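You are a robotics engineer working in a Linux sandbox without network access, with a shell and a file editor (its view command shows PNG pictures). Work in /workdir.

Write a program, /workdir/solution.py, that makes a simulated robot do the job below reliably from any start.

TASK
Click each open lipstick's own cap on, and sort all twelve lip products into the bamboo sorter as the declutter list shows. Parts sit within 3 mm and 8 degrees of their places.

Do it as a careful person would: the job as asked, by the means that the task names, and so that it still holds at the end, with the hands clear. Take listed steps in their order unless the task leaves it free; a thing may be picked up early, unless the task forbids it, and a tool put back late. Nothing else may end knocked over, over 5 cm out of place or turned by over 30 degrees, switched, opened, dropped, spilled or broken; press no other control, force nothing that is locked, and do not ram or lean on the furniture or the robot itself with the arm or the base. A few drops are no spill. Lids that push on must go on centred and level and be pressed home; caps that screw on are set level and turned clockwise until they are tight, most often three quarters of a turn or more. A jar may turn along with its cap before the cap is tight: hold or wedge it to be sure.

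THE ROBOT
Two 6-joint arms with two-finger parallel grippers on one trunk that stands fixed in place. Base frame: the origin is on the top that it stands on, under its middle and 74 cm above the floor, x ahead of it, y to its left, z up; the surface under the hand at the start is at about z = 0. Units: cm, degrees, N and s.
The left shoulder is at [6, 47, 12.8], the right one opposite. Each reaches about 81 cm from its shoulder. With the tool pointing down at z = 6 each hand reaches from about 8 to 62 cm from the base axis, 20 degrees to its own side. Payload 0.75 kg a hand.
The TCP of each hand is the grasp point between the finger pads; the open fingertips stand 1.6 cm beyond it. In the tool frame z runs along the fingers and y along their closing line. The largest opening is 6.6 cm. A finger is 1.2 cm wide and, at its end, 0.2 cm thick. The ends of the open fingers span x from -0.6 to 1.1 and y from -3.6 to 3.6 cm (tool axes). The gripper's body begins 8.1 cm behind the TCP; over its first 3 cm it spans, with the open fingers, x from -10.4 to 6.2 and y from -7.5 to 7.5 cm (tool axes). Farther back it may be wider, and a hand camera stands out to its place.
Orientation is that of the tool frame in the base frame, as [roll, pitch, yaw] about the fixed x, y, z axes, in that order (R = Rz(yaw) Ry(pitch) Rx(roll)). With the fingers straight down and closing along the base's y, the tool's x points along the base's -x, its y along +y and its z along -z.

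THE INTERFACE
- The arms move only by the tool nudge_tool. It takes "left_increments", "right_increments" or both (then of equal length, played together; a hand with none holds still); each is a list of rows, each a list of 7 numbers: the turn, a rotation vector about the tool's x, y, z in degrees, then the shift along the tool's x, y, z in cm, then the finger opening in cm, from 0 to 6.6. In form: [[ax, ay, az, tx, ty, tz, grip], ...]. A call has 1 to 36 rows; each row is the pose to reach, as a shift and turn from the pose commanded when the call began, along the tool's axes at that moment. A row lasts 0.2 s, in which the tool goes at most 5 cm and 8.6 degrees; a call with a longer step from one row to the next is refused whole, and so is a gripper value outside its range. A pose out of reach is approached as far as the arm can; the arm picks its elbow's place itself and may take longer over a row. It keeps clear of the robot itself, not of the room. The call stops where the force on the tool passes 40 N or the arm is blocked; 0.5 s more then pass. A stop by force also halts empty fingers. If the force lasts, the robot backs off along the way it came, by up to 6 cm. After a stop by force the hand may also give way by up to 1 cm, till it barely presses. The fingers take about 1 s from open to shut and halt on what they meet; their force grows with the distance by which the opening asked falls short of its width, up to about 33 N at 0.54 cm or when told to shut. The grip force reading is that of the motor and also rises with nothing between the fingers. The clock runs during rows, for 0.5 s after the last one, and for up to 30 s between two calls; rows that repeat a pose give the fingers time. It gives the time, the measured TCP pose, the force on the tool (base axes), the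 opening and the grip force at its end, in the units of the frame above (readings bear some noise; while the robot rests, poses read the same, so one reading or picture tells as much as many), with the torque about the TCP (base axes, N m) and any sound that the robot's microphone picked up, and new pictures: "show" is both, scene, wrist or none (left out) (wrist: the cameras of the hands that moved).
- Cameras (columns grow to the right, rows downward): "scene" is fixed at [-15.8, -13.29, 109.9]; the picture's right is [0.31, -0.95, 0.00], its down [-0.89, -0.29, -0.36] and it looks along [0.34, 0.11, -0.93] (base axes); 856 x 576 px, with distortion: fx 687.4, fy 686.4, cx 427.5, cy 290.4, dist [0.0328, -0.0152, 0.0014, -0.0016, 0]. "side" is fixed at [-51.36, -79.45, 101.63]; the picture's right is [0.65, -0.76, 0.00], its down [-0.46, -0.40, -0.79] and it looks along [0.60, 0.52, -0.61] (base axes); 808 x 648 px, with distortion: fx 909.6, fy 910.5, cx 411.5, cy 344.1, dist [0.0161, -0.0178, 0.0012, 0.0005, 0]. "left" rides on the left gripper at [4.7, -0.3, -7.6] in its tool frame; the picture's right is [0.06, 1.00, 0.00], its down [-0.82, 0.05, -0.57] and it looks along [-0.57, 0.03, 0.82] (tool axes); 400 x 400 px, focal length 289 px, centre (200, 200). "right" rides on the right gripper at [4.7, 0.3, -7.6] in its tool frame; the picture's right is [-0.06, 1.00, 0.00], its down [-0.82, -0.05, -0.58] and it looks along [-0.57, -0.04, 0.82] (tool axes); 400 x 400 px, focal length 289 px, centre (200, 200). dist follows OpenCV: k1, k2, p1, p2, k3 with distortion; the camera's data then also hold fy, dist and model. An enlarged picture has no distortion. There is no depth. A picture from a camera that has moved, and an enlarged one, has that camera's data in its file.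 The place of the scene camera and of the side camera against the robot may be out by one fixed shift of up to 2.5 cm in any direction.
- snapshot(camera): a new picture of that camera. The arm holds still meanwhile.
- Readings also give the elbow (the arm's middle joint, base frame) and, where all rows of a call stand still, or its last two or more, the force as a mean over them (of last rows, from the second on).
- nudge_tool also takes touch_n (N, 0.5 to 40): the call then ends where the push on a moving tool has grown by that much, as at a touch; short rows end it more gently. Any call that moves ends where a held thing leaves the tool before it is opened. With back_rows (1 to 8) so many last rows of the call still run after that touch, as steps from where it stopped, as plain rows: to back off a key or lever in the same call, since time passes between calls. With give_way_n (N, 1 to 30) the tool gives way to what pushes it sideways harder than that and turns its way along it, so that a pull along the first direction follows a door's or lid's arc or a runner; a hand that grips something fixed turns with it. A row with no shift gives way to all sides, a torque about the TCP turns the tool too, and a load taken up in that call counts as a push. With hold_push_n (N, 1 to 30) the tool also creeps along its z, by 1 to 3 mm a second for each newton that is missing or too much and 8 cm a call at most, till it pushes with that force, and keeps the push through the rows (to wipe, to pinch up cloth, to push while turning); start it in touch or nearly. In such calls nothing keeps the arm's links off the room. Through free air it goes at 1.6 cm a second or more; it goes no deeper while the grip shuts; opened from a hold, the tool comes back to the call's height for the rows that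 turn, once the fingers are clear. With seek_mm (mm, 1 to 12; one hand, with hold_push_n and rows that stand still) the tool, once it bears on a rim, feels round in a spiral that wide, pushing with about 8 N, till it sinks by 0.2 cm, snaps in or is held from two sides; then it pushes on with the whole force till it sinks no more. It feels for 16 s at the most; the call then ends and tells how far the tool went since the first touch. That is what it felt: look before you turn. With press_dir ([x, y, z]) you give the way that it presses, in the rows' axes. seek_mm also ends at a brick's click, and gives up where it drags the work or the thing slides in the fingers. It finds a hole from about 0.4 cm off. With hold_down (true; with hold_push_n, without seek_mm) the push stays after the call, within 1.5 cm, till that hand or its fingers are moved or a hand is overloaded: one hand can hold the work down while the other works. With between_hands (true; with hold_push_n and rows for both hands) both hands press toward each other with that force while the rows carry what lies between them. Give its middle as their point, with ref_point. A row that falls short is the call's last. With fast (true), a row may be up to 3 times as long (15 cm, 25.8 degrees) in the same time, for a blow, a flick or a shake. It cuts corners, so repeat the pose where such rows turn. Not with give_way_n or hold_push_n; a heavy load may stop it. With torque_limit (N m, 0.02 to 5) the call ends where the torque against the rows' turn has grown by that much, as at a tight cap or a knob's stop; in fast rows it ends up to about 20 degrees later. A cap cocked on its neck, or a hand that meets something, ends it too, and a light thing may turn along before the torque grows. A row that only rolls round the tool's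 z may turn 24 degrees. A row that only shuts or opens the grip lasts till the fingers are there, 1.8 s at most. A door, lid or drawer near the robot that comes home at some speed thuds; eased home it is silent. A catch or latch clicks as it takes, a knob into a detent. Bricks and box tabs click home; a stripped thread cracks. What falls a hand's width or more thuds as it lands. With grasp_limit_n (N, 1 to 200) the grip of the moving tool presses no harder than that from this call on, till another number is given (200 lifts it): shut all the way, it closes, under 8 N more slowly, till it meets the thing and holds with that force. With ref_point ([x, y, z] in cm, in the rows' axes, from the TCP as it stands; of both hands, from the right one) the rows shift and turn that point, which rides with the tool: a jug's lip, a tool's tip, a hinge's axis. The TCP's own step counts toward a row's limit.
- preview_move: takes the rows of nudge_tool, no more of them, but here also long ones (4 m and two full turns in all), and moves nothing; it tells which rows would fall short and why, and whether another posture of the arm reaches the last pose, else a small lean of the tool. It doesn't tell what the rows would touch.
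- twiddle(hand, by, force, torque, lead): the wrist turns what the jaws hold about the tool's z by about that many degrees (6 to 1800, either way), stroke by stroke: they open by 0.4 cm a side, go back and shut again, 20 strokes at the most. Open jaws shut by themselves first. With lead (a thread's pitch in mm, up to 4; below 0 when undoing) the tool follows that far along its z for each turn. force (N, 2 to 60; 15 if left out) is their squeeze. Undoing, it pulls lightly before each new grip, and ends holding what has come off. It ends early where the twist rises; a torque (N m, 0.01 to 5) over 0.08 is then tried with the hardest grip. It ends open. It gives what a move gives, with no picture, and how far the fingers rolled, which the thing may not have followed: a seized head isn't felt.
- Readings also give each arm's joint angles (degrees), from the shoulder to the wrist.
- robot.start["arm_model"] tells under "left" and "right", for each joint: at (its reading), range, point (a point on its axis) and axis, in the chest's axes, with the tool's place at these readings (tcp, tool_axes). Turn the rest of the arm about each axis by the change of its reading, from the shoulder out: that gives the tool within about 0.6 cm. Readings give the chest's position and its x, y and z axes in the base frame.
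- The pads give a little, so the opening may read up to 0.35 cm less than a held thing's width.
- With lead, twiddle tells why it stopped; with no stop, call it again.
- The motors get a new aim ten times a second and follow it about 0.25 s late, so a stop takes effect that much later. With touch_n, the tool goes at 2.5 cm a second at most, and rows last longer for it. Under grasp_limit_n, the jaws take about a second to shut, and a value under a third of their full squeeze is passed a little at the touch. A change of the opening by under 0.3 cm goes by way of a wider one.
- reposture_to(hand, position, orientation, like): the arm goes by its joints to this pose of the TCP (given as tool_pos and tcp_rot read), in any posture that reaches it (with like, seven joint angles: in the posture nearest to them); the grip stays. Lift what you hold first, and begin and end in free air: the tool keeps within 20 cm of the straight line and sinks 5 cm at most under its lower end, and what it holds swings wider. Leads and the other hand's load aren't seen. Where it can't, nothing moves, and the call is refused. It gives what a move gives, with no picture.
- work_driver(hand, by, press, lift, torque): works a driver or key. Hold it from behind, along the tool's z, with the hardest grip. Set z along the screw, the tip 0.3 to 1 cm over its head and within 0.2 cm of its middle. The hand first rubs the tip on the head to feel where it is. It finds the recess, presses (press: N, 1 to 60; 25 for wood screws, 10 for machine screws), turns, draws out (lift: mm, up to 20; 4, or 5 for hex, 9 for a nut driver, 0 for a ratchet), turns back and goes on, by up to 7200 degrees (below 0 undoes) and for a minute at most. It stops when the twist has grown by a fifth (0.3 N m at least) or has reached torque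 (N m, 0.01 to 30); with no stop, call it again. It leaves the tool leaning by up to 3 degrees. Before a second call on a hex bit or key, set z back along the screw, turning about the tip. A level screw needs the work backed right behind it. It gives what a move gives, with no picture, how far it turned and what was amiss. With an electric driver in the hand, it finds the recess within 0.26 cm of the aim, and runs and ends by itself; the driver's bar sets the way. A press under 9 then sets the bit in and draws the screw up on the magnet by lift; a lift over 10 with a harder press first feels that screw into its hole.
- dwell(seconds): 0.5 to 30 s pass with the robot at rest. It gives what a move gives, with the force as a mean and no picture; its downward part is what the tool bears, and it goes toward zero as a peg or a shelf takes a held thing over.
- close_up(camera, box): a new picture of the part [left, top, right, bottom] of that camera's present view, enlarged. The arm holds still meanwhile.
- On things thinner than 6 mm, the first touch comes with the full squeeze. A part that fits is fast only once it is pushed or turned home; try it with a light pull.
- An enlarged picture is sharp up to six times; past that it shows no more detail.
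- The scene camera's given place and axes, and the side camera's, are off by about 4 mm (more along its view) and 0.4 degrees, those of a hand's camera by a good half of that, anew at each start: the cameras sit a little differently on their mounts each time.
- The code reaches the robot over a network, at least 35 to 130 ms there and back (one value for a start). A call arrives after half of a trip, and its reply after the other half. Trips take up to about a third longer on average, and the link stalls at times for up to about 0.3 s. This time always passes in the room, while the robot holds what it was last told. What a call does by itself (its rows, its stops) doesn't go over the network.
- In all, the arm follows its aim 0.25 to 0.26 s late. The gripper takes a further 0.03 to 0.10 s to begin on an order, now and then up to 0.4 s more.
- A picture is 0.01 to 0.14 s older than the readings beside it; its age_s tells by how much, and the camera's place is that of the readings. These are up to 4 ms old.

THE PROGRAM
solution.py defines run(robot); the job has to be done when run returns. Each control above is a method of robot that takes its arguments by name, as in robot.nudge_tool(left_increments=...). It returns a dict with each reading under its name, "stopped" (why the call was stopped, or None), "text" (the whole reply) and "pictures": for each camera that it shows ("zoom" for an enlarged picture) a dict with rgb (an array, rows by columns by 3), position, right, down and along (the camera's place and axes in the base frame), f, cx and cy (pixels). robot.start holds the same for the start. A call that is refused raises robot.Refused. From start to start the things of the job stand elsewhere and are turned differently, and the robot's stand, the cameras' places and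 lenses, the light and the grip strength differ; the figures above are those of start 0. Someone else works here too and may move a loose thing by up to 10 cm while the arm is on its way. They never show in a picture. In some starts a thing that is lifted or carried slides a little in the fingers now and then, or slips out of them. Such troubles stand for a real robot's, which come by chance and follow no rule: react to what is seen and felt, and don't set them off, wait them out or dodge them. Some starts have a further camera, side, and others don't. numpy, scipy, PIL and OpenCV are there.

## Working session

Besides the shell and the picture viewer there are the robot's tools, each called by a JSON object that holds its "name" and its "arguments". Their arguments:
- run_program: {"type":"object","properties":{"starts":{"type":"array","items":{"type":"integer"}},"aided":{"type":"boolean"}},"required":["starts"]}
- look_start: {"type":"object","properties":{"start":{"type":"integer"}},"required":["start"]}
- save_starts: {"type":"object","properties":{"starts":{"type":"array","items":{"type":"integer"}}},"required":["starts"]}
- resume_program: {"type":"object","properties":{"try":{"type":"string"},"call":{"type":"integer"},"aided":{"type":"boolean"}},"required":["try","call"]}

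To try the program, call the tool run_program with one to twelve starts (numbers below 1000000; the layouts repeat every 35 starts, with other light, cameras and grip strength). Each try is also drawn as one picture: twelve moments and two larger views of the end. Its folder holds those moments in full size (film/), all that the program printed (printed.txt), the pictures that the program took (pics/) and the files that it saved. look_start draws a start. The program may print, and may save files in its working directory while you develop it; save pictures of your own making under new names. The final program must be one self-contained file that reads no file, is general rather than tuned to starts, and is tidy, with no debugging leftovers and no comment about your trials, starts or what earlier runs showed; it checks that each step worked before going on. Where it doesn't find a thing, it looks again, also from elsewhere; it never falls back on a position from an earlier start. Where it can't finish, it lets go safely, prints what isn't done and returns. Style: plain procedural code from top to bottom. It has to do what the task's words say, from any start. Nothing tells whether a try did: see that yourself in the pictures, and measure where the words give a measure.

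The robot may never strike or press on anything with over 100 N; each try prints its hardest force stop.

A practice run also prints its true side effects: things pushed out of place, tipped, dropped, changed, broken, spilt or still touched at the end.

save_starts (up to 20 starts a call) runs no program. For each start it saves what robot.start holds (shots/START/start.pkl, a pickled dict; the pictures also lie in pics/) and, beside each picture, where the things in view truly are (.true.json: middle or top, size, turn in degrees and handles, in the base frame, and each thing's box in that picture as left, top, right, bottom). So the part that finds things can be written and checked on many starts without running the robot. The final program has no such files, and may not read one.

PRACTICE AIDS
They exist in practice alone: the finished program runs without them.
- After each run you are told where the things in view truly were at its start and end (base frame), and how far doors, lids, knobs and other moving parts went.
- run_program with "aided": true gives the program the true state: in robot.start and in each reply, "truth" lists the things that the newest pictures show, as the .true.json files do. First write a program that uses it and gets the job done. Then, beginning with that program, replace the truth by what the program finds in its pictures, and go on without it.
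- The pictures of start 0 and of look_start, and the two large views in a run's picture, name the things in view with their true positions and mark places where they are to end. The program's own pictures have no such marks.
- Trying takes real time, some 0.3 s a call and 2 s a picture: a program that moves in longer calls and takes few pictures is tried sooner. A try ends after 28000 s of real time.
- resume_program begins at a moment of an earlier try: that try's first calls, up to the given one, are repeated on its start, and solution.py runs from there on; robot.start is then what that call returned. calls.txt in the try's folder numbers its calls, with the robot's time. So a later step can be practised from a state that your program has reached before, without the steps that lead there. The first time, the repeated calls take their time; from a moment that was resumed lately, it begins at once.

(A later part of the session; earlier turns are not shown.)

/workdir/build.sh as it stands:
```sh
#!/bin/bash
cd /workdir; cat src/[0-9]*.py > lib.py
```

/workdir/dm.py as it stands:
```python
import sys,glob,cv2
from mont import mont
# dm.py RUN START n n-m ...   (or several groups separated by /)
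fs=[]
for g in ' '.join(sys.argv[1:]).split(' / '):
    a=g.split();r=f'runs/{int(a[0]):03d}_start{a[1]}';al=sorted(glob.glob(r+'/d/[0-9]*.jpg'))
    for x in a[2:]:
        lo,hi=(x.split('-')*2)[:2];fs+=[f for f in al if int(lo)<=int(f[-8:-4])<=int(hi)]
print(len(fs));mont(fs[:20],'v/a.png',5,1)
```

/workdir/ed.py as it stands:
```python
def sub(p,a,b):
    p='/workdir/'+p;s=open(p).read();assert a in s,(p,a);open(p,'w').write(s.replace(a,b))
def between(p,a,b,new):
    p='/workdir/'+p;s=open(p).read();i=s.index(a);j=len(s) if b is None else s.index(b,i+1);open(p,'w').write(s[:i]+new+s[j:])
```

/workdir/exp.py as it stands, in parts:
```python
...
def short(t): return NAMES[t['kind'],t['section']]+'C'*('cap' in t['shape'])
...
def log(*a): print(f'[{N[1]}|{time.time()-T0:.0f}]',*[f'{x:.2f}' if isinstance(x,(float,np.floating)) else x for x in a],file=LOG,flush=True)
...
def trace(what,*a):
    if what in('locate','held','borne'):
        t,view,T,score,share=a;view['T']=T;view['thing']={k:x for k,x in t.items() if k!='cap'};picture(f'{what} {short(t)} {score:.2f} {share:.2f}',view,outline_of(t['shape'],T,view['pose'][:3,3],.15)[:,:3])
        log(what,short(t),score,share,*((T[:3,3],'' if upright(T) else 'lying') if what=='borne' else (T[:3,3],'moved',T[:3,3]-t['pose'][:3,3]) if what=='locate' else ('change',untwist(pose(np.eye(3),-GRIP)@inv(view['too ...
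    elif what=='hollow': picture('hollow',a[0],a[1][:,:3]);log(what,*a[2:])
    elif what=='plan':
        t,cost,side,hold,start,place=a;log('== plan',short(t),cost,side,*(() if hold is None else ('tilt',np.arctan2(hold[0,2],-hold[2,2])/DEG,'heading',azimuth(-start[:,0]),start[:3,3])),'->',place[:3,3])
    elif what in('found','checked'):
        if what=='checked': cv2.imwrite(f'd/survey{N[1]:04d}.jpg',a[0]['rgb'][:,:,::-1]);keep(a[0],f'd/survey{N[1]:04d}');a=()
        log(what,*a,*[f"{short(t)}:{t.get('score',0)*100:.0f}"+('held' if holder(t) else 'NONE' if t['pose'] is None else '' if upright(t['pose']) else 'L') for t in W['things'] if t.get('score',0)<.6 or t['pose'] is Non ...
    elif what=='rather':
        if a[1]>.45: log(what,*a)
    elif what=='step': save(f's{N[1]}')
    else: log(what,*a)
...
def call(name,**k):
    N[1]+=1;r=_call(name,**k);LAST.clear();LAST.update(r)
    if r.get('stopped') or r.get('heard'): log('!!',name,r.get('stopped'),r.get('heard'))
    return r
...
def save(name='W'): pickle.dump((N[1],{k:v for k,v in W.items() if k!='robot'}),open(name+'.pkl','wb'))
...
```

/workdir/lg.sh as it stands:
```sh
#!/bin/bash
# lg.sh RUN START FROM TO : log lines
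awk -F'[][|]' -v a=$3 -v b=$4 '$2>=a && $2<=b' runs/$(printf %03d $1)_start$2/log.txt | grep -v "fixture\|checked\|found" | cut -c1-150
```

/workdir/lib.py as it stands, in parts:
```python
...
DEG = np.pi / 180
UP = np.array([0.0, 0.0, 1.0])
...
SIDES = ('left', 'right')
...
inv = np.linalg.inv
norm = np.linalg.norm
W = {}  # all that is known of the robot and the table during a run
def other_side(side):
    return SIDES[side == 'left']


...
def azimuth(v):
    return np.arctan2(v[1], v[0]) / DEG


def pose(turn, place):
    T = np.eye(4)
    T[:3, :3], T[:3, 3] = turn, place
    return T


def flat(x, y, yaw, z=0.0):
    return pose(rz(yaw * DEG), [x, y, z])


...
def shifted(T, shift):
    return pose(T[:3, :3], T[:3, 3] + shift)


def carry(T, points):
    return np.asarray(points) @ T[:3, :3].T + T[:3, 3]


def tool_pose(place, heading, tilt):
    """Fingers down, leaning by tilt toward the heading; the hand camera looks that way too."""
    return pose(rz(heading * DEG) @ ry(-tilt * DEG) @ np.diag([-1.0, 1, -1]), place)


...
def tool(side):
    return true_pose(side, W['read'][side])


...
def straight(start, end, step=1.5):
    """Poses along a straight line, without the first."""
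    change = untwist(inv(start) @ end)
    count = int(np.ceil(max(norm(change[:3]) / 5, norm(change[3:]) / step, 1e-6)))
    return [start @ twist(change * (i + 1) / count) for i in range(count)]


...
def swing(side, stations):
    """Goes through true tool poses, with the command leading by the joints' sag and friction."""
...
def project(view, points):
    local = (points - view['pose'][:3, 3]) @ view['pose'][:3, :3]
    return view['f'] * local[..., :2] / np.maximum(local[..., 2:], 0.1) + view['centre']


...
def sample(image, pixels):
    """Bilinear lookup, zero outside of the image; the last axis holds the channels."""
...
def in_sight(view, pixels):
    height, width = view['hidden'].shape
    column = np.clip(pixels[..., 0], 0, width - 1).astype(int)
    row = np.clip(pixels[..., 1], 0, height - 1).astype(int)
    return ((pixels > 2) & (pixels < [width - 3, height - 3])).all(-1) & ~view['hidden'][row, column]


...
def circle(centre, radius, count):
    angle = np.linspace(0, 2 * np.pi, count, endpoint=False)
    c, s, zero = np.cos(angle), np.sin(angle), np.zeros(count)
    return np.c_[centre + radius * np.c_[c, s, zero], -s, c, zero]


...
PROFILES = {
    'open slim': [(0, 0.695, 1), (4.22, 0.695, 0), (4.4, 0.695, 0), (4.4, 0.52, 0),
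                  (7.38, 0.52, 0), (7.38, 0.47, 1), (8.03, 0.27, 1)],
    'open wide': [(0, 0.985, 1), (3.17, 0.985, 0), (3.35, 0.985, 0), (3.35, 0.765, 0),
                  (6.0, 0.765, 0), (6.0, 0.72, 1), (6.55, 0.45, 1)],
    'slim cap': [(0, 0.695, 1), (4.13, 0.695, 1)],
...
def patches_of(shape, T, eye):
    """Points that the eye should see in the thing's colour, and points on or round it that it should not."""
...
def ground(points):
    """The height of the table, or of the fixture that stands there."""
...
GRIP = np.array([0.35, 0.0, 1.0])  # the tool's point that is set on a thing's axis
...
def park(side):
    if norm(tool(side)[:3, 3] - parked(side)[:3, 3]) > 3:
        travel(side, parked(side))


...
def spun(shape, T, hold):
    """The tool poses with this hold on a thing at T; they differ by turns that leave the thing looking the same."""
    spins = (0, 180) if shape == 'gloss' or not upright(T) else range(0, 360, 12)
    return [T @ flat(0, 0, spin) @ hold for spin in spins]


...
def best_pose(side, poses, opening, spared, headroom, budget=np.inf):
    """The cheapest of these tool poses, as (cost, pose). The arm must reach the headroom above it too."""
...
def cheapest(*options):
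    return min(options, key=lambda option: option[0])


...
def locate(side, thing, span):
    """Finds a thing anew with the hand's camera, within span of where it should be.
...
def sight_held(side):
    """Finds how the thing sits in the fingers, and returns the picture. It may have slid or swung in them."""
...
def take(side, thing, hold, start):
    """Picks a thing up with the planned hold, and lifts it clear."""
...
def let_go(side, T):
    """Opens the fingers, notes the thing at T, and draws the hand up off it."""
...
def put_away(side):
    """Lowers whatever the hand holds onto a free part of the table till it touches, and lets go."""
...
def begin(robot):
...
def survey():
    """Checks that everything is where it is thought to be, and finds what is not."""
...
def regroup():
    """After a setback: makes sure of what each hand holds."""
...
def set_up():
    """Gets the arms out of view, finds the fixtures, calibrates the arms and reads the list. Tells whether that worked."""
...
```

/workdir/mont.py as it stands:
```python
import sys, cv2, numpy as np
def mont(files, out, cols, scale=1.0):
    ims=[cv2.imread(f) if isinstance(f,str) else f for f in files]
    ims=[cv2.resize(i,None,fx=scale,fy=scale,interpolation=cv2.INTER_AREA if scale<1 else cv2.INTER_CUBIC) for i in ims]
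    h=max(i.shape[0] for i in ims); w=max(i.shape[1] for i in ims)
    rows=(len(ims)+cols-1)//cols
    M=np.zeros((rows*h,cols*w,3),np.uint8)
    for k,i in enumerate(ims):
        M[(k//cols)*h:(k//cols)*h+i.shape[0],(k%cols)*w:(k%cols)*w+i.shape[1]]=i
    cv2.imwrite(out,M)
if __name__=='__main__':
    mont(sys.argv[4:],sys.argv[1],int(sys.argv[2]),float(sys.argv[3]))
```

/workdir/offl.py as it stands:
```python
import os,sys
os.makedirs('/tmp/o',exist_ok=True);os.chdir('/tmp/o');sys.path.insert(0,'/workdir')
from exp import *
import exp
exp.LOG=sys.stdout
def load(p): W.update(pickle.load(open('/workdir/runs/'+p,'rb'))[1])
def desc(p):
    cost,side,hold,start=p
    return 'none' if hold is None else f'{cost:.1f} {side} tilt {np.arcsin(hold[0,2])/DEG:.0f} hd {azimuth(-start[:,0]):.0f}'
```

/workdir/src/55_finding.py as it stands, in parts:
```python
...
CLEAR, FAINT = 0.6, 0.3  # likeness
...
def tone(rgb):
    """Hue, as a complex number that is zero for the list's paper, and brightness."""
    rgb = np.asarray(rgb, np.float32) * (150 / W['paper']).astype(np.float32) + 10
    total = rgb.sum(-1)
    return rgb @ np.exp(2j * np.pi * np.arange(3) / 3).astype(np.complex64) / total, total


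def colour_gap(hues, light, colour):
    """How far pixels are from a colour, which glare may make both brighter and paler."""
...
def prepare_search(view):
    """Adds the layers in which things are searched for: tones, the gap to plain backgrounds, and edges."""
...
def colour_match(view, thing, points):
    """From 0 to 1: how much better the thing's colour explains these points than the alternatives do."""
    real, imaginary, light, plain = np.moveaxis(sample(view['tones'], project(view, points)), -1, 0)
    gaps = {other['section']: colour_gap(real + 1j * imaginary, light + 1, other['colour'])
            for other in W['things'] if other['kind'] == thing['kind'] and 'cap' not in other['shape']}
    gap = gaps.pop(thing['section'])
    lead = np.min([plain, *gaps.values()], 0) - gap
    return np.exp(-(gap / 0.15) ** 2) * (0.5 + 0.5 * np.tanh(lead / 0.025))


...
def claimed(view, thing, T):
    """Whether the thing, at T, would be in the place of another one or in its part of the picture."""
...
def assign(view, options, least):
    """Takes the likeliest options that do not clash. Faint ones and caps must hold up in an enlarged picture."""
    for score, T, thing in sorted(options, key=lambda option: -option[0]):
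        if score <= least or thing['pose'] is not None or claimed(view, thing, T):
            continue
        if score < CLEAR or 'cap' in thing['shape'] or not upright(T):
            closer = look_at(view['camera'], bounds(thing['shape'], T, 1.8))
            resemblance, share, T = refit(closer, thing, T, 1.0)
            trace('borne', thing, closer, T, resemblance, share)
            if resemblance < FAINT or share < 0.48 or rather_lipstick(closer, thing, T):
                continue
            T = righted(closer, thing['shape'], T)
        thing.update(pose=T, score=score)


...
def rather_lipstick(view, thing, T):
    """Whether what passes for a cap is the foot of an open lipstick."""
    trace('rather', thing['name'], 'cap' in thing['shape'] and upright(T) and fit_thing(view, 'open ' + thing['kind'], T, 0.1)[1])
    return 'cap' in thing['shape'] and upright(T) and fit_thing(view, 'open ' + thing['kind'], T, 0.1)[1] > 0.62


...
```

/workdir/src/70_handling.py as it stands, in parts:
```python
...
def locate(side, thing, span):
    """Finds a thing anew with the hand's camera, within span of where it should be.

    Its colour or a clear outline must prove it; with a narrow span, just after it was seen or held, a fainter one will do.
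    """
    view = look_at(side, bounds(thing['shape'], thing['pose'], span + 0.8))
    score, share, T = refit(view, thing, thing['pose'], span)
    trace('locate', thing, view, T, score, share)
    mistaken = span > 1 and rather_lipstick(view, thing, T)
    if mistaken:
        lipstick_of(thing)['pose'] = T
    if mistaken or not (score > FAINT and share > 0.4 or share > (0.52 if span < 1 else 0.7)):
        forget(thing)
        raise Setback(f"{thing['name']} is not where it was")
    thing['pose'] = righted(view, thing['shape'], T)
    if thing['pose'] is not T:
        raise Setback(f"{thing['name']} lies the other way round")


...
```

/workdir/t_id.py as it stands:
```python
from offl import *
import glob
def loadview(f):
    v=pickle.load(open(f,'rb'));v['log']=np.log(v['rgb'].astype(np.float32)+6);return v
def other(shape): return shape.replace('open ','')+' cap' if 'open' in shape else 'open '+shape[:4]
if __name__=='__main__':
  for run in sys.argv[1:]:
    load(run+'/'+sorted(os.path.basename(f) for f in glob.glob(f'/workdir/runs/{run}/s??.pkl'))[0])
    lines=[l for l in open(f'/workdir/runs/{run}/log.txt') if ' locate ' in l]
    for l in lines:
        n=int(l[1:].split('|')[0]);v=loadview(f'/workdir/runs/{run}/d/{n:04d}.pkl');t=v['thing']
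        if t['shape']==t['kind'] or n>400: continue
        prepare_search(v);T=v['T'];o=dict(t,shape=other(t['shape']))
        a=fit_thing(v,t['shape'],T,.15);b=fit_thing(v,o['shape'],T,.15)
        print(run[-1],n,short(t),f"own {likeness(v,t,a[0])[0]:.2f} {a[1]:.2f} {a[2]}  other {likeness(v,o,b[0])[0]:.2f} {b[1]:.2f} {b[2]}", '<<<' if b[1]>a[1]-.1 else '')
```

View /workdir/v/a.png

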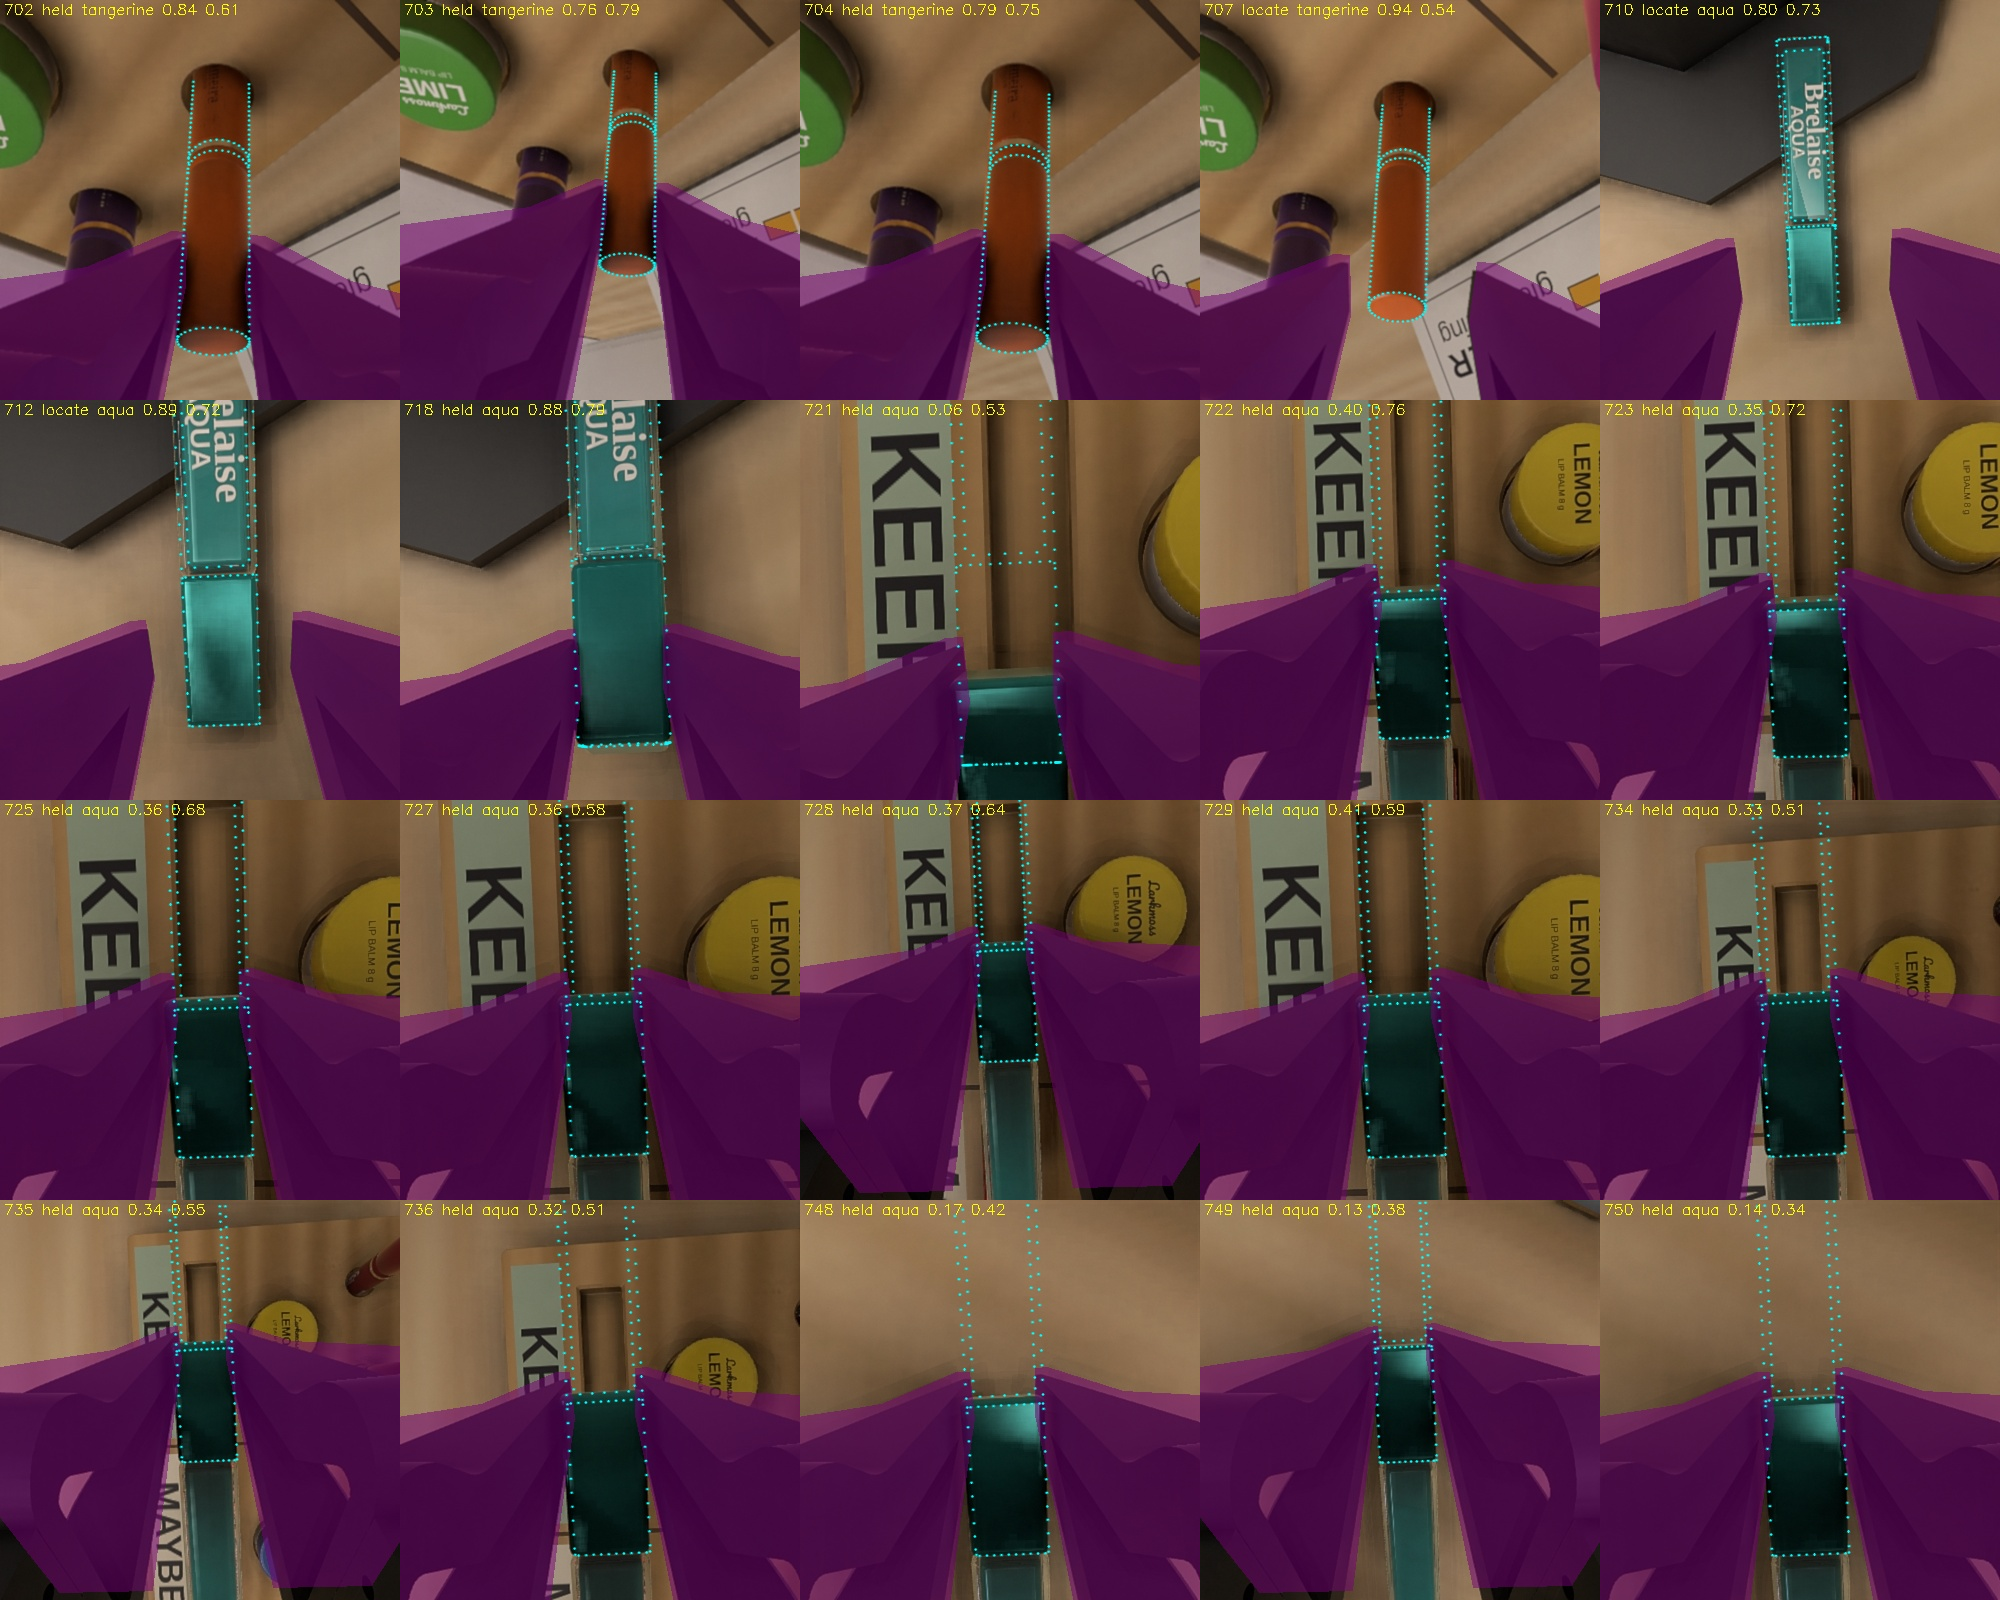

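```bash
cd /workdir; export OMP_NUM_THREADS=1 OPENBLAS_NUM_THREADS=1; cat > t_sw.py <<'E'
from offl import *
import glob,re
rows=[]
for run in sorted(glob.glob('/workdir/runs/0*_start*')):
    r=int(os.path.basename(run)[:3])
    if r<27 or not os.path.exists(run+'/log.txt'): continue
    cur=None
    for l in open(run+'/log.txt'):
        w=l.split()
        if len(w)>2 and w[2]=='plan' and 'tilt' in w: cur=None;tilt=float(w[7])
        if len(w)>2 and w[1]=='held' and w[2] in('aqua','ruby','amber'):
            n=int(l[1:].split('|')[0]);ch=[float(x) for x in l.split('change')[1].strip()[1:-1].split()]
            if cur is None:
                v=pickle.load(open(f'{run}/d/{n:04d}.pkl','rb'));p=carry(inv(v['thing']['in_hand']),GRIP)
                cur=[round(p[0],1),round(p[2],1),tilt,os.path.basename(run),n,w[2],[]];rows.append(cur)
            cur[-1].append(round(ch[1],1))
for r in sorted(rows): print(*r[:6],r[6][:7]) if abs(r[0]+.8)>.3 or max(map(abs,r[6]))>3 else None
print(len(rows))
E
python3 t_sw.py
```

```text
-0.9 1.5 0.0 036_start46 397 ruby [0.9, 4.0, -0.2, 0.0, -0.2, 1.1]
-0.8 1.2 0.0 027_start6 617 ruby [-0.5, 1.1, 0.6, -4.9, -0.3, -1.4, 1.4]
-0.8 1.3 0.0 027_start1 331 amber [-0.6, 2.9, 1.2, 0.9, -3.5, -0.5, -1.8]
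0.7 1.5 0.0 027_start1 251 aqua [-1.0, 0.0, -0.1, -0.6]
0.7 1.5 0.0 027_start1 301 ruby [-0.8, -0.1, 0.1, -0.0, -0.2]
0.7 1.5 12.0 027_start3 314 aqua [-1.4, 0.2, 0.1, -1.8]
0.7 1.6 12.0 027_start3 412 amber [-1.4, 0.3, -1.9, -0.1, -0.1]
0.8 1.3 0.0 027_start5 300 aqua [-1.1, -0.5, -2.4, 3.5]
0.8 1.3 0.0 029_start47 313 amber [-0.1, -0.1, 0.3, 0.2, -0.5, 0.6, -0.9]
0.8 1.4 0.0 027_start3 293 ruby [-0.3, -1.0, -0.2, -0.0]
0.8 1.4 0.0 027_start5 327 ruby [-0.4, 0.1, 0.1, -0.1]
0.8 1.4 0.0 029_start47 289 ruby [-0.4, -1.0, -0.1, 2.9]
0.8 1.4 0.0 036_start59 583 amber [-1.4, 1.2, -0.1, -1.0, -0.1]
0.8 1.4 0.0 040_start173 377 aqua [0.7, 0.4, 0.3, -1.0]
0.8 1.4 0.0 040_start173 396 aqua [-0.2, -1.6, 0.6, -0.3, 1.3, -0.4]
0.8 1.5 0.0 027_start5 350 amber [-0.2, 0.5, -0.3, 0.2, -0.5]
0.8 1.5 0.0 029_start45 254 ruby [-1.2, -1.9, 0.5, 0.1, 0.7]
0.8 1.5 0.0 029_start51 381 amber [-0.3, -0.3, 0.5, -0.1, 3.6]
0.8 1.5 0.0 036_start59 555 ruby [0.6, -1.1, -2.0, -1.0]
0.8 1.5 0.0 036_start80 363 ruby [0.4, -1.8, -0.8, 0.7, 0.4]
0.8 1.5 12.0 036_start59 970 aqua [-2.0, 0.1, 0.1, 1.9]
0.8 1.6 12.0 040_start166 285 ruby [-0.5, 0.5, 0.2, 1.1, 0.1]
0.8 1.7 30.0 029_start56 271 aqua [-1.0, 0.8, 2.3, -0.0, 0.0, 0.0, -0.7]
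0.9 1.2 0.0 029_start56 364 amber [-0.8, -0.0, 0.3, -0.1, 0.2]
0.9 1.5 -12.0 040_start166 606 aqua [-7.8, -6.8, -9.7, -2.4, 0.0, 0.1, 0.3]
0.9 1.5 0.0 036_start69 451 amber [-0.0, -0.3, 0.3, 0.1, 2.4]
0.9 1.6 22.0 036_start69 323 aqua [-0.3, 0.3, -0.1, 0.0, -1.6, -0.1, -2.8]
2.0 1.5 0.0 029_start51 326 aqua [-0.5, -0.5, 0.6, 0.3]
2.0 1.7 30.0 029_start51 352 ruby [-0.0, -0.1, -0.2, 1.9, -0.1]
3.2 1.5 37.0 036_start80 704 aqua [-1.6, 3.2, 0.1, -0.1, -2.4, -0.2, -0.0]
3.2 1.7 -24.0 040_start148 718 aqua [-10.0, 0.4, 2.8, 1.6, -3.3, -5.4, -4.1]
62
```

```bash
cd /workdir; export OMP_NUM_THREADS=1 OPENBLAS_NUM_THREADS=1; cat > p.py <<'E'
from ed import *
f='src/55_finding.py'
sub(f,'''    gaps = {other['section']: colour_gap(real + 1j * imaginary, light + 1, other['colour'])
            for other in W['things'] if other['kind'] == thing['kind'] and 'cap' not in other['shape']}
    gap = gaps.pop(thing['section'])
    lead = np.min([plain, *gaps.values()], 0) - gap
    return np.exp(-(gap / 0.15) ** 2) * (0.5 + 0.5 * np.tanh(lead / 0.025))
''','''    gap, *others = (colour_gap(real + 1j * imaginary, light + 1, colour) for colour in rival_colours(thing))
    lead = np.min([plain, *others], 0) - gap
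    return np.exp(-(gap / 0.15) ** 2) * (0.5 + 0.5 * np.tanh(lead / 0.025))


def rival_colours(thing):
    """The thing's colour, then those of the other products of its kind."""
    return [thing['colour']] + [other['colour'] for other in W['things'] if other['kind'] == thing['kind']
                                and other['section'] != thing['section'] and 'cap' not in other['shape']]


def off_colour(view, thing, T):
    """Whether what is at T has another product's colour where it is most saturated; of an open lipstick, at the bullet."""
    if 'open' in thing['shape']:
        (base, _, _), (tip, width, _) = PROFILES[thing['shape']][-2:]
        points = carry(T, np.vstack([circle([0, 0, z], 0.8 * width, 10)[:, :3] for z in ((base + tip) / 2, tip)]))
    else:
        points = patches_of(thing['shape'], T, view['pose'][:3, 3])[0]
    pixels = project(view, points)
    hues = sample(view['tones'], pixels[in_sight(view, pixels)])[:, :2]
    if len(hues) < max(8, 0.3 * len(points)):
        return False
    hue = complex(*np.median(hues[np.argsort(-norm(hues, axis=1))[:len(hues) // 4 + 1]], 0))
    gap, *others = (abs(hue - tone(colour)[0]) for colour in rival_colours(thing))
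    trace('hue', thing['name'], min(others) - gap)
    return gap > min(others) + 0.05
''')
sub(f,'''        if score <= least or thing['pose'] is not None or claimed(view, thing, T):
''','''        if score <= least or thing['pose'] is not None or claimed(view, thing, T) or off_colour(view, thing, T):
''')
sub(f,'''            if resemblance < FAINT or share < 0.48 or rather_lipstick(closer, thing, T):''','''            if resemblance < FAINT or share < 0.48 or rather_lipstick(closer, thing, T) or off_colour(closer, thing, T):''')
f='src/70_handling.py'
sub(f,'''    if mistaken or not (score > FAINT and share > 0.4 or share > (0.52 if span < 1 else 0.7)):
''','''    proven = score > CLEAR and share > 0.3 or score > FAINT and share > 0.4 or share > (0.52 if span < 1 else 0.7)
    if mistaken or not proven or span > 1 and off_colour(view, thing, T):
''')
sub('exp.py',"    elif what=='step':","    elif what=='hue':\n        if a[1]<.05: log(what,*a)\n    elif what=='step':")
E
python3 p.py; ./build.sh; cat > t_col3.py <<'E'
from t_id import *
import re,collections
M=[];lib.trace=lambda w,*a: M.append(a[1]) if w=='hue' else None
G=collections.defaultdict(list);H=collections.defaultdict(list)
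for run in sorted(glob.glob('/workdir/runs/0*_start*')):
    r=int(os.path.basename(run)[:3])
    if r not in(29,36,38,39,40): continue
    fs=sorted(glob.glob(run+'/s[0-9]*.pkl'),key=lambda f:int(re.findall(r's(\d+)\.pkl',f)[0]))
    if not fs or run.endswith('036_start46'): continue
    W.update(pickle.load(open(fs[0],'rb'))[1]);W.setdefault('table',W['sorter'])
    def add(v,t,T,n):
        for s in range(3):
            o=dict(t,section=s,colour=next(x['colour'] for x in W['things'] if x['kind']==t['kind'] and x['section']==s))
            M.clear();off_colour(v,o,T)
            if M: (G if s==t['section'] else H)[t['shape'],t['section']].append((round(float(M[0]),2),os.path.basename(run)[1:3]+'/'+run.split('start')[1]+f'/{n}'))
    for l in open(run+'/log.txt'):
        w=l.split()
        if w[1] in('locate','borne') and float(w[4])>.5:
            n=int(l[1:].split('|')[0]);v=loadview(f'{run}/d/{n:04d}.pkl')
            if 'thing' not in v or 'open' not in v['thing']['shape']: continue
            prepare_search(v);add(v,v['thing'],v['T'],n)
    sv=sorted(glob.glob(run+'/d/survey*.pkl'))
    if sv and int(sv[0][-8:-4])<=int(re.findall(r's(\d+)\.pkl',fs[0])[0]):
        v=loadview(sv[0]);prepare_search(v)
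        for t in W['things']:
            if t['pose'] is not None: add(v,t,t['pose'],0)
for k in sorted(G): print(k,len(G[k]),'own',sorted(G[k])[:4] if min(G[k])[0]<.05 else min(G[k])[0],'rivals passing',sum(x[0]>-.05 for x in H[k]),'of',len(H[k]))
E
python3 t_col3.py
```

```text
('gloss', 0) 13 own 0.43 rivals passing 0 of 26
('gloss', 1) 13 own 0.1 rivals passing 0 of 26
('gloss', 2) 13 own 0.23 rivals passing 0 of 26
('open slim', 0) 22 own 0.11 rivals passing 0 of 44
('open slim', 1) 41 own [(-0.26, '40/173/70'), (-0.25, '40/173/0'), (0.14, '29/51/143'), (0.14, '36/80/142')] rivals passing 2 of 82
('open slim', 2) 20 own 0.15 rivals passing 0 of 40
('open wide', 0) 14 own 0.18 rivals passing 0 of 28
('open wide', 1) 33 own 0.05 rivals passing 0 of 66
('open wide', 2) 30 own 0.16 rivals passing 0 of 60
('pot', 0) 13 own 0.07 rivals passing 0 of 26
('pot', 1) 13 own 0.05 rivals passing 0 of 26
('pot', 2) 13 own 0.18 rivals passing 0 of 26
('slim cap', 0) 13 own 0.14 rivals passing 0 of 26
('slim cap', 1) 13 own 0.13 rivals passing 0 of 26
('slim cap', 2) 13 own 0.16 rivals passing 0 of 26
('wide cap', 0) 13 own 0.16 rivals passing 0 of 26
('wide cap', 1) 13 own 0.14 rivals passing 0 of 26
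('wide cap', 2) 13 own 0.22 rivals passing 0 of 26
```

```bash
cd /workdir; cat > solution.py <<'E'
import sys; sys.path.insert(0,'/workdir')
from exp import *
def run(robot):
    begin(robot);set_up();regroup();survey();save('s0')
    log(*[f"{short(t)} {t['pose'][:2,3]}" for t in W['things'] if t['kind']=='slim' and t['pose'] is not None])
    def hold(tilt,a,d): return tool_pose(np.array([a,0,1.5-d+0.6*(np.cos(tilt*DEG)+abs(np.sin(tilt*DEG))-1)]),0,tilt)@pose(np.eye(3),-GRIP)
    def plan(t,h): return cheapest(*((*best_pose(s,spun('gloss',t['pose'],h),2.8,(t,),3),s,t) for s in SIDES))
    trials=[(-12,-.8,0,22),(-12,-.8,.45,22),(-12,-.8,0,60),(-24,-.8,0,22),(-24,-.8,.45,22),(0,-3.3,0,22),(0,-3.3,.45,22),(0,3.3,0,22),(0,3.3,.45,22),(-24,-3.3,0,22),(-24,-3.3,.45,22),(-24,-3.3,.45,60),(-24,3.3,.45,22),(22,-3.3,0,22),(22,-3.3,.45,22),(22,3.3,0,22),(-12,-2,0,22),(-12,-2,.2,22)]
    for tilt,a,d,F in trials:
        try:
            h=hold(tilt,a,d);cost,start,side,t=cheapest(*(plan(t,h) for t in W['things'] if t['kind']=='gloss' and t['pose'] is not None))
            if cost==np.inf: print(tilt,a,d,F,'no plan');continue
            lib.GRIP_FORCE=F;park(other_side(side));take(side,t,h,start)
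            T0=tool(side);lv=lambda:round(float(np.arcsin((tool(side)@t['in_hand'])[2,0])/DEG),1);r=[lv()]
            for _ in range(2):
                swing(side,[shifted(T0,[0,0,1.5]),T0]*3);call('dwell',seconds=3);sight_held(side);r.append(lv())
            print(tilt,a,d,F,side,short(t),carry(inv(t['in_hand']),GRIP),'pitch',r)
            T=tool(side)@t['in_hand'];g=flat(*T[:2,3],azimuth(T[:3,0]),ground(T[:3,3]))
            swing(side,straight(tool(side),shifted(T0,-2.85*UP),.5));let_go(side,g);locate(side,t,1.4)
        except Setback as e:
            print(tilt,a,d,F,'setback',e);regroup()
            if any(W['held'].values()): put_away(side)
            survey()
E
```

```text
(no output)
```

{"name": "run_program", "arguments": {"starts": [173,5]}}

```text
start 173: the program ran to its end; ended at 803 s after 461 calls; force stops 0; side effects: none; picture: runs/041_start173/film.png
truly, at the start (base frame, cm): slim wine lipstick middle [40.6, 28.4, 4.8], turned -90.0 degrees; slim sand lipstick middle [40.6, 37.6, 4.8], turned -90.0 degrees; slim tangerine lipstick middle [35.4, 33.0, 4.8], turned -90.0 degrees; toffee lipstick middle [20.8, 39.3, 3.4], turned -158.0 degrees; magenta lipstick middle [21.8, -2.5, 3.4], turned -115.0 degrees; grape lipstick middle [22.3, 23.4, 1.0], turned -87.0 degrees; lemon balm pot middle [26.8, -49.9, 1.2], turned -123.0 degrees; blueberry balm pot middle [33.2, -28.6, 1.6], turned -42.0 degrees; lime balm pot middle [54.2, -49.9, 1.2], turned 50.0 degrees; square aqua gloss middle [17.9, -35.5, 0.9], turned 172.0 degrees; square ruby gloss middle [56.3, -35.5, 0.9], turned -107.0 degrees; square amber gloss middle [10.1, -12.9, 0.9], turned 149.0 degrees; slim wine lipstick cap middle [24.5, 34.7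, 2.1], turned 91.0 degrees; slim sand lipstick cap middle [23.9, 17.7, 2.1], turned 72.0 degrees; slim tangerine lipstick cap middle [25.2, 39.6, 2.1], turned -53.0 degrees; toffee lipstick cap middle [47.0, 37.4, 1.9], turned -19.0 degrees
truly, at the end (base frame, cm): slim wine lipstick middle [40.6, 28.4, 4.8], turned -90.0 degrees; slim sand lipstick middle [40.6, 37.6, 4.8], turned -90.0 degrees; slim tangerine lipstick middle [35.4, 33.0, 4.8], turned -90.0 degrees; toffee lipstick middle [20.8, 39.3, 3.4], turned -158.0 degrees; magenta lipstick middle [21.8, -2.5, 3.4], turned -115.0 degrees; grape lipstick middle [22.3, 23.4, 1.0], turned -87.0 degrees; lemon balm pot middle [26.8, -49.9, 1.2], turned -123.0 degrees; blueberry balm pot middle [33.2, -28.6, 1.6], turned -42.0 degrees; lime balm pot middle [54.2, -49.9, 1.2], turned 50.0 degrees; square aqua gloss middle [15.2, -36.1, 0.9], turned 172.0 degrees; square ruby gloss middle [55.5, -35.2, 0.9], turned -109.0 degrees; square amber gloss middle [7.2, -17.0, 0.9], turned 149.0 degrees; slim wine lipstick cap middle [24.5, 34.7, 2.1], turned 91.0 degrees; slim sand lipstick cap middle [23.9, 17.7, 2.1], turned 72.0 degrees; slim tangerine lipstick cap middle [25.2, 39.6, 2.1], turned -53.0 degrees; toffee lipstick cap middle [47.0, 37.4, 1.9], turned -19.0 degrees
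-12 -0.8 0 22 right aqua [0.92 0.07 1.61] pitch [0.2, 0.6, 0.6]
-12 -0.8 0.45 22 right amber [0.87 0.07 1.19] pitch [-0.7, -1.1, -0.8]
-12 -0.8 0 60 right amber [0.99 0.07 1.63] pitch [-1.1, -1.1, -1.1]
-24 -0.8 0 22 right aqua [0.91 0.07 1.79] pitch [0.1, 0.8, 0.5]
-24 -0.8 0.45 22 right aqua [0.87 0.07 1.37] pitch [0.2, 0.6, 0.5]
0 -3.3 0 22 right amber [-3.09 -0.07  1.32] pitch [-3.1, -3.4, -3.1]
0 -3.3 0.45 22 right amber [-3.23 -0.06  0.82] pitch [-2.6, -3.0, -2.7]
0 3.3 0 22 right aqua [-3.35  0.08  1.49] pitch [4.5, 4.6, 4.5]
0 3.3 0.45 22 right amber [-3.28  0.06  0.92] pitch [1.8, 1.8, 2.0]
-24 -3.3 0 22 right amber [3.54 0.06 1.78] pitch [2.6, 2.5, 2.7]
-24 -3.3 0.45 22 right amber [3.51 0.06 1.38] pitch [2.7, 2.5, 2.5]
-24 -3.3 0.45 60 right amber [3.4  0.06 1.28] pitch [2.6, 2.6, 2.7]
-24 3.3 0.45 22 right aqua [-3.38  0.08  1.01] pitch [-3.4, -3.5, -2.8]
22 -3.3 0 22 right ruby [3.09 0.08 1.27] pitch [-0.1, -0.4, 0.3]
22 -3.3 0.45 22 right ruby [3.16 0.07 1.03] pitch [-0.6, -0.4, -0.1]
22 3.3 0 22 right amber [ 3.33 -0.08  1.71] pitch [-0.9, -1.1, -1.0]
-12 -2 0 22 right amber [-1.84 -0.08  1.38] pitch [-4.5, -4.4, -4.8]
-12 -2 0.2 22 right amber [-1.65 -0.07  1.26] pitch [-1.5, -2.2, -2.3]

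start 5: the program ran to its end; ended at 560 s after 293 calls; force stops 0; side effects: none; picture: runs/041_start5/film.png
truly, at the start (base frame, cm): slim wine lipstick middle [40.6, 33.4, 4.8], turned -90.0 degrees; slim sand lipstick middle [40.6, 42.6, 4.8], turned -90.0 degrees; slim tangerine lipstick middle [35.4, 38.0, 4.8], turned -90.0 degrees; toffee lipstick middle [10.1, 5.6, 3.4], turned -102.0 degrees; magenta lipstick middle [45.0, 26.8, 3.4], turned 173.0 degrees; grape lipstick middle [19.6, 42.5, 3.4], turned 153.0 degrees; lemon balm pot middle [21.8, -22.0, 1.2], turned -143.0 degrees; blueberry balm pot middle [60.9, -39.5, 1.2], turned -57.0 degrees; lime balm pot middle [21.7, -14.2, 1.2], turned 52.0 degrees; square aqua gloss middle [47.5, -25.8, 0.9], turned 84.0 degrees; square ruby gloss middle [34.8, -28.1, 1.3], turned -92.0 degrees; square amber gloss middle [29.8, -27.8, 1.3], turned -88.0 degrees; slim wine lipstick cap middle [25.6, 37.3, 2.1], turned 67.0 degrees; slim sand lipstick cap middle [45.4, 13.6, 2.1], turned 46.0 degrees; slim tangerine lipstick cap middle [46.2, 45.3, 2.1], turned 55.0 degrees; toffee lipstick cap middle [21.8, 34.0, 1.9], turned -117.0 degrees
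truly, at the end (base frame, cm): slim wine lipstick middle [40.6, 33.4, 4.8], turned -90.0 degrees; slim sand lipstick middle [40.6, 42.6, 4.8], turned -90.0 degrees; slim tangerine lipstick middle [35.4, 38.0, 4.8], turned -90.0 degrees; toffee lipstick middle [10.1, 5.6, 3.4], turned -102.0 degrees; magenta lipstick middle [45.0, 26.8, 3.4], turned 173.0 degrees; grape lipstick middle [19.6, 42.5, 3.4], turned 153.0 degrees; lemon balm pot middle [21.8, -22.0, 1.2], turned -143.0 degrees; blueberry balm pot middle [60.9, -39.5, 1.2], turned -57.0 degrees; lime balm pot middle [21.7, -14.2, 1.2], turned 52.0 degrees; square aqua gloss middle [45.4, -27.2, 0.9], turned 90.0 degrees; square ruby gloss middle [30.4, -30.1, 1.3], turned -91.0 degrees; square amber gloss middle [27.6, -28.7, 1.3], turned -88.0 degrees; slim wine lipstick cap middle [25.6, 37.3, 2.1], turned 67.0 degrees; slim sand lipstick cap middle [45.4, 13.6, 2.1], turned 46.0 degrees; slim tangerine lipstick cap middle [46.2, 45.3, 2.1], turned 55.0 degrees; toffee lipstick cap middle [21.8, 34.0, 1.9], turned -117.0 degrees
-12 -0.8 0 22 right ruby [ 0.77 -0.02  1.48] pitch [-0.9, 0.9, 1.2]
-12 -0.8 0.45 22 right aqua [-0.76  0.02  0.82] pitch [-1.3, -2.3, -2.5]
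-12 -0.8 0 60 right amber [ 0.85 -0.02  1.54] pitch [1.0, 1.6, 1.5]
-24 -0.8 0 22 right ruby [ 0.78 -0.02  1.52] pitch [1.0, 1.6, 1.2]
-24 -0.8 0.45 22 right ruby [ 0.64 -0.02  1.02] pitch [0.1, 1.7, 1.5]
0 -3.3 0 22 right aqua [ 3.13 -0.02  1.2 ] pitch [0.5, 0.4, 0.4]
0 -3.3 0.45 22 right ruby [-3.3   0.01  0.64] pitch [-1.6, -1.2, -1.4]
0 3.3 0 22 right aqua [3.39 0.01 1.33] pitch [-4.5, -3.1, -3.4]
0 3.3 0.45 22 right ruby [-3.33 -0.02  0.73] pitch [0.0, 0.6, 0.4]
-24 -3.3 0 22 no plan
-24 -3.3 0.45 22 no plan
-24 -3.3 0.45 60 no plan
-24 3.3 0.45 22 no plan
22 -3.3 0 22 right aqua [ 3.12 -0.03  1.45] pitch [1.1, 1.0, 0.9]
22 -3.3 0.45 22 no plan
22 3.3 0 22 right aqua [3.45 0.02 1.52] pitch [-1.5, -1.6, -1.7]
-12 -2 0 22 no plan
-12 -2 0.2 22 no plan
```

```bash
cd /workdir; for s in 166 148 151 173; do echo == $s; grep " held " runs/040_start$s/log.txt | python3 -c "
import sys
for l in sys.stdin:
    c=[float(x) for x in l.split('change')[1].strip()[1:-1].split()]
    if abs(c[1])>4 or max(map(abs,c[3:]))>.25: print(l.strip()[:100])" | head -12; done; ./lg.sh 40 148 707 722; awk '$1>=712 && $1<=722' runs/040_start148/joints.txt;  awk '$1>=600 && $1<=616' runs/040_start166/joints.txt; python3 dm.py 40 166 597-640
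```

```text
== 166
[363|1163] held lemon 0.88 0.92 change [-0.26 -0.44  0.09  0.06 -0.03 -0.27]
[507|1591] held grape 0.67 0.64 change [-0.09  4.29  0.04 -0.25  0.01  0.33]
[508|1594] held grape 0.67 0.72 change [ 0.08  5.95 -0.03 -0.12 -0.01  0.18]
[606|1912] held aqua 0.71 0.86 change [ 0.27 -7.81 -0.61  0.13  0.    0.02]
[609|1929] held aqua 0.77 0.69 change [-0.09 -6.79 -0.36  0.06  0.    0.09]
[614|1941] held aqua 0.78 0.80 change [-0.28 -9.7   0.51 -0.1   0.01  0.11]
== 148
[583|1902] held grape 0.76 0.70 change [-0.43  0.89  0.38 -0.21 -0.02  0.27]
[687|2264] held tangerine 0.85 0.77 change [ 0.45  1.5  -0.27 -0.39 -0.03  0.54]
[702|2316] held tangerine 0.84 0.61 change [ 0.32 -1.36 -0.21  0.26  0.01 -0.29]
[718|2399] held aqua 0.88 0.79 change [ 0.1  -9.99 -0.44  0.11 -0.01  0.08]
[721|2423] held aqua 0.06 0.53 change [-0.17  0.39  0.27  0.06 -0.02 -0.35]
[722|2427] held aqua 0.40 0.76 change [-0.26  2.75  0.57 -1.62 -0.05 -1.57]
[727|2449] held aqua 0.36 0.58 change [ 0.15 -5.41 -0.49  0.08 -0.03 -0.04]
[728|2453] held aqua 0.37 0.64 change [ 0.35 -4.07 -0.48  0.06 -0.03 -0.02]
[748|2548] held aqua 0.17 0.42 change [-0.03  6.89  0.2   0.05  0.   -0.1 ]
[756|2571] held aqua 0.15 0.47 change [  0.17 -14.27  -0.01  -0.57  -0.03   0.4 ]
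[771|2656] held aqua 0.25 0.42 change [-0.17 23.88  0.2   0.28  0.05 -0.46]
== 151
[221|912] held magenta 0.57 0.68 change [ 0.17 -0.85 -0.31 -0.11 -0.    0.27]
== 173
[223|826] held grape 0.71 0.78 change [ 0.15  0.36 -0.29 -0.15 -0.    0.29]
[422|1342] held ruby 0.68 0.79 change [ 0.56  0.14  0.55  0.    0.05 -0.27]
[645|1906] held wine 0.78 0.68 change [ 0.17 -0.29  0.01 -0.08  0.02  0.32]
[707|2333] locate tangerine 0.94 0.54 [40.22 -6.82  0.92] moved [ 0.08 -0.15  0.  ]
[707|2349] == plan aqua 10.50 right tilt -24.00 heading -27.17 [ 21.35 -49.59   2.46] -> [30.58 16.12  2.35]
[710|2380] locate aqua 0.80 0.73 [ 17.84 -47.87  -0.  ] moved [ 0.07 -0.12 -0.  ]
[712|2384] locate aqua 0.89 0.72 [ 17.85 -47.86  -0.  ] moved [0.01 0.01 0.  ]
[715|2392] grip [ 0.05  0.   -0.06] [ 0.05  0.61 -0.47]
[716|2394] width 1.59
[718|2399] held aqua 0.88 0.79 change [ 0.1  -9.99 -0.44  0.11 -0.01  0.08]
[721|2423] held aqua 0.06 0.53 change [-0.17  0.39  0.27  0.06 -0.02 -0.35]
[722|2427] held aqua 0.40 0.76 change [-0.26  2.75  0.57 -1.62 -0.05 -1.57]
713 right close_in 1292.5 -18.34 -7.45 141.79 7.85 69.6 7.27 -18.46 -7.18 141.59 7.8 69.79 7.01 1.2 -0.9 2.0 2.79
714 right close_in 1294.4 -18.05 -7.41 141.82 7.98 69.5 7.47 -18.04 -7.21 141.74 7.94 69.65 7.23 0.3 0.1 2.2 2.79
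715 right sink 1295.7 -18.05 -4.34 143.04 8.23 65.26 6.82 -18.1 -4.24 142.9 8.14 65.56 6.76 0.0 -0.3 3.2 2.79
716 right set_opening 1297.3 -18.05 -4.34 143.04 8.23 65.26 6.82 -18.11 -4.22 143.01 8.15 65.42 6.73 5.8 -1.6 6.7 1.59
717 right swing 1299.0 -18.19 -10.08 140.22 7.75 73.4 7.67 -18.07 -9.08 140.9 7.83 73.02 7.9 1.1 0.6 -7.5 1.59
720 right swing 1309.9 61.38 40.9 64.04 25.66 45.78 140.48 61.59 41.05 64.13 25.7 46.2 140.41 0.8 0.9 2.8 1.59
601 right close_in 1023.1 103.83 -18.7 149.08 -4.81 58.34 -16.27 103.65 -18.7 149.11 -4.53 58.4 -16.54 0.3 0.3 3.5 2.77
602 right close_in 1024.9 104.19 -18.35 148.75 -4.75 58.34 -15.95 103.77 -18.48 148.72 -4.5 58.57 -16.45 0.4 0.4 3.2 2.77
603 right sink 1026.0 104.19 -14.96 150.41 -5.04 53.31 -15.43 103.99 -15.15 150.45 -4.64 53.57 -15.92 0.1 0.8 3.4 2.77
604 right set_opening 1027.4 104.19 -14.96 150.41 -5.04 53.31 -15.43 104.31 -14.7 150.42 -5.09 53.58 -15.12 0.7 -0.5 7.0 1.6
605 right swing 1029.0 104.12 -20.63 147.04 -4.6 62.25 -16.09 104.42 -19.71 147.87 -4.8 61.8 -15.93 0.7 1.4 -9.4 1.6
608 right swing 1039.0 82.59 47.85 52.44 -3.2 97.89 -9.08 82.61 47.58 52.46 -3.33 97.96 -9.3 1.0 4.6 7.9 1.58
611 left set_opening 1041.6 0.3 -13.44 84.87 -1.11 110.49 1.41 0.29 -13.08 85.08 -1.09 110.43 1.41 2.8 -0.7 2.4 2.89
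613 right swing 1045.6 82.58 43.99 37.57 -3.77 114.9 -10.33 82.62 45.94 38.83 -3.7 114.31 -10.29 1.6 4.1 -2.5 1.58
616 right swing 1055.2 -13.94 -16.57 87.5 -0.96 105.42 -1.43 -13.74 -15.44 87.4 -1.09 105.8 -1.73 6.0 -1.1 4.2 1.58
12
```

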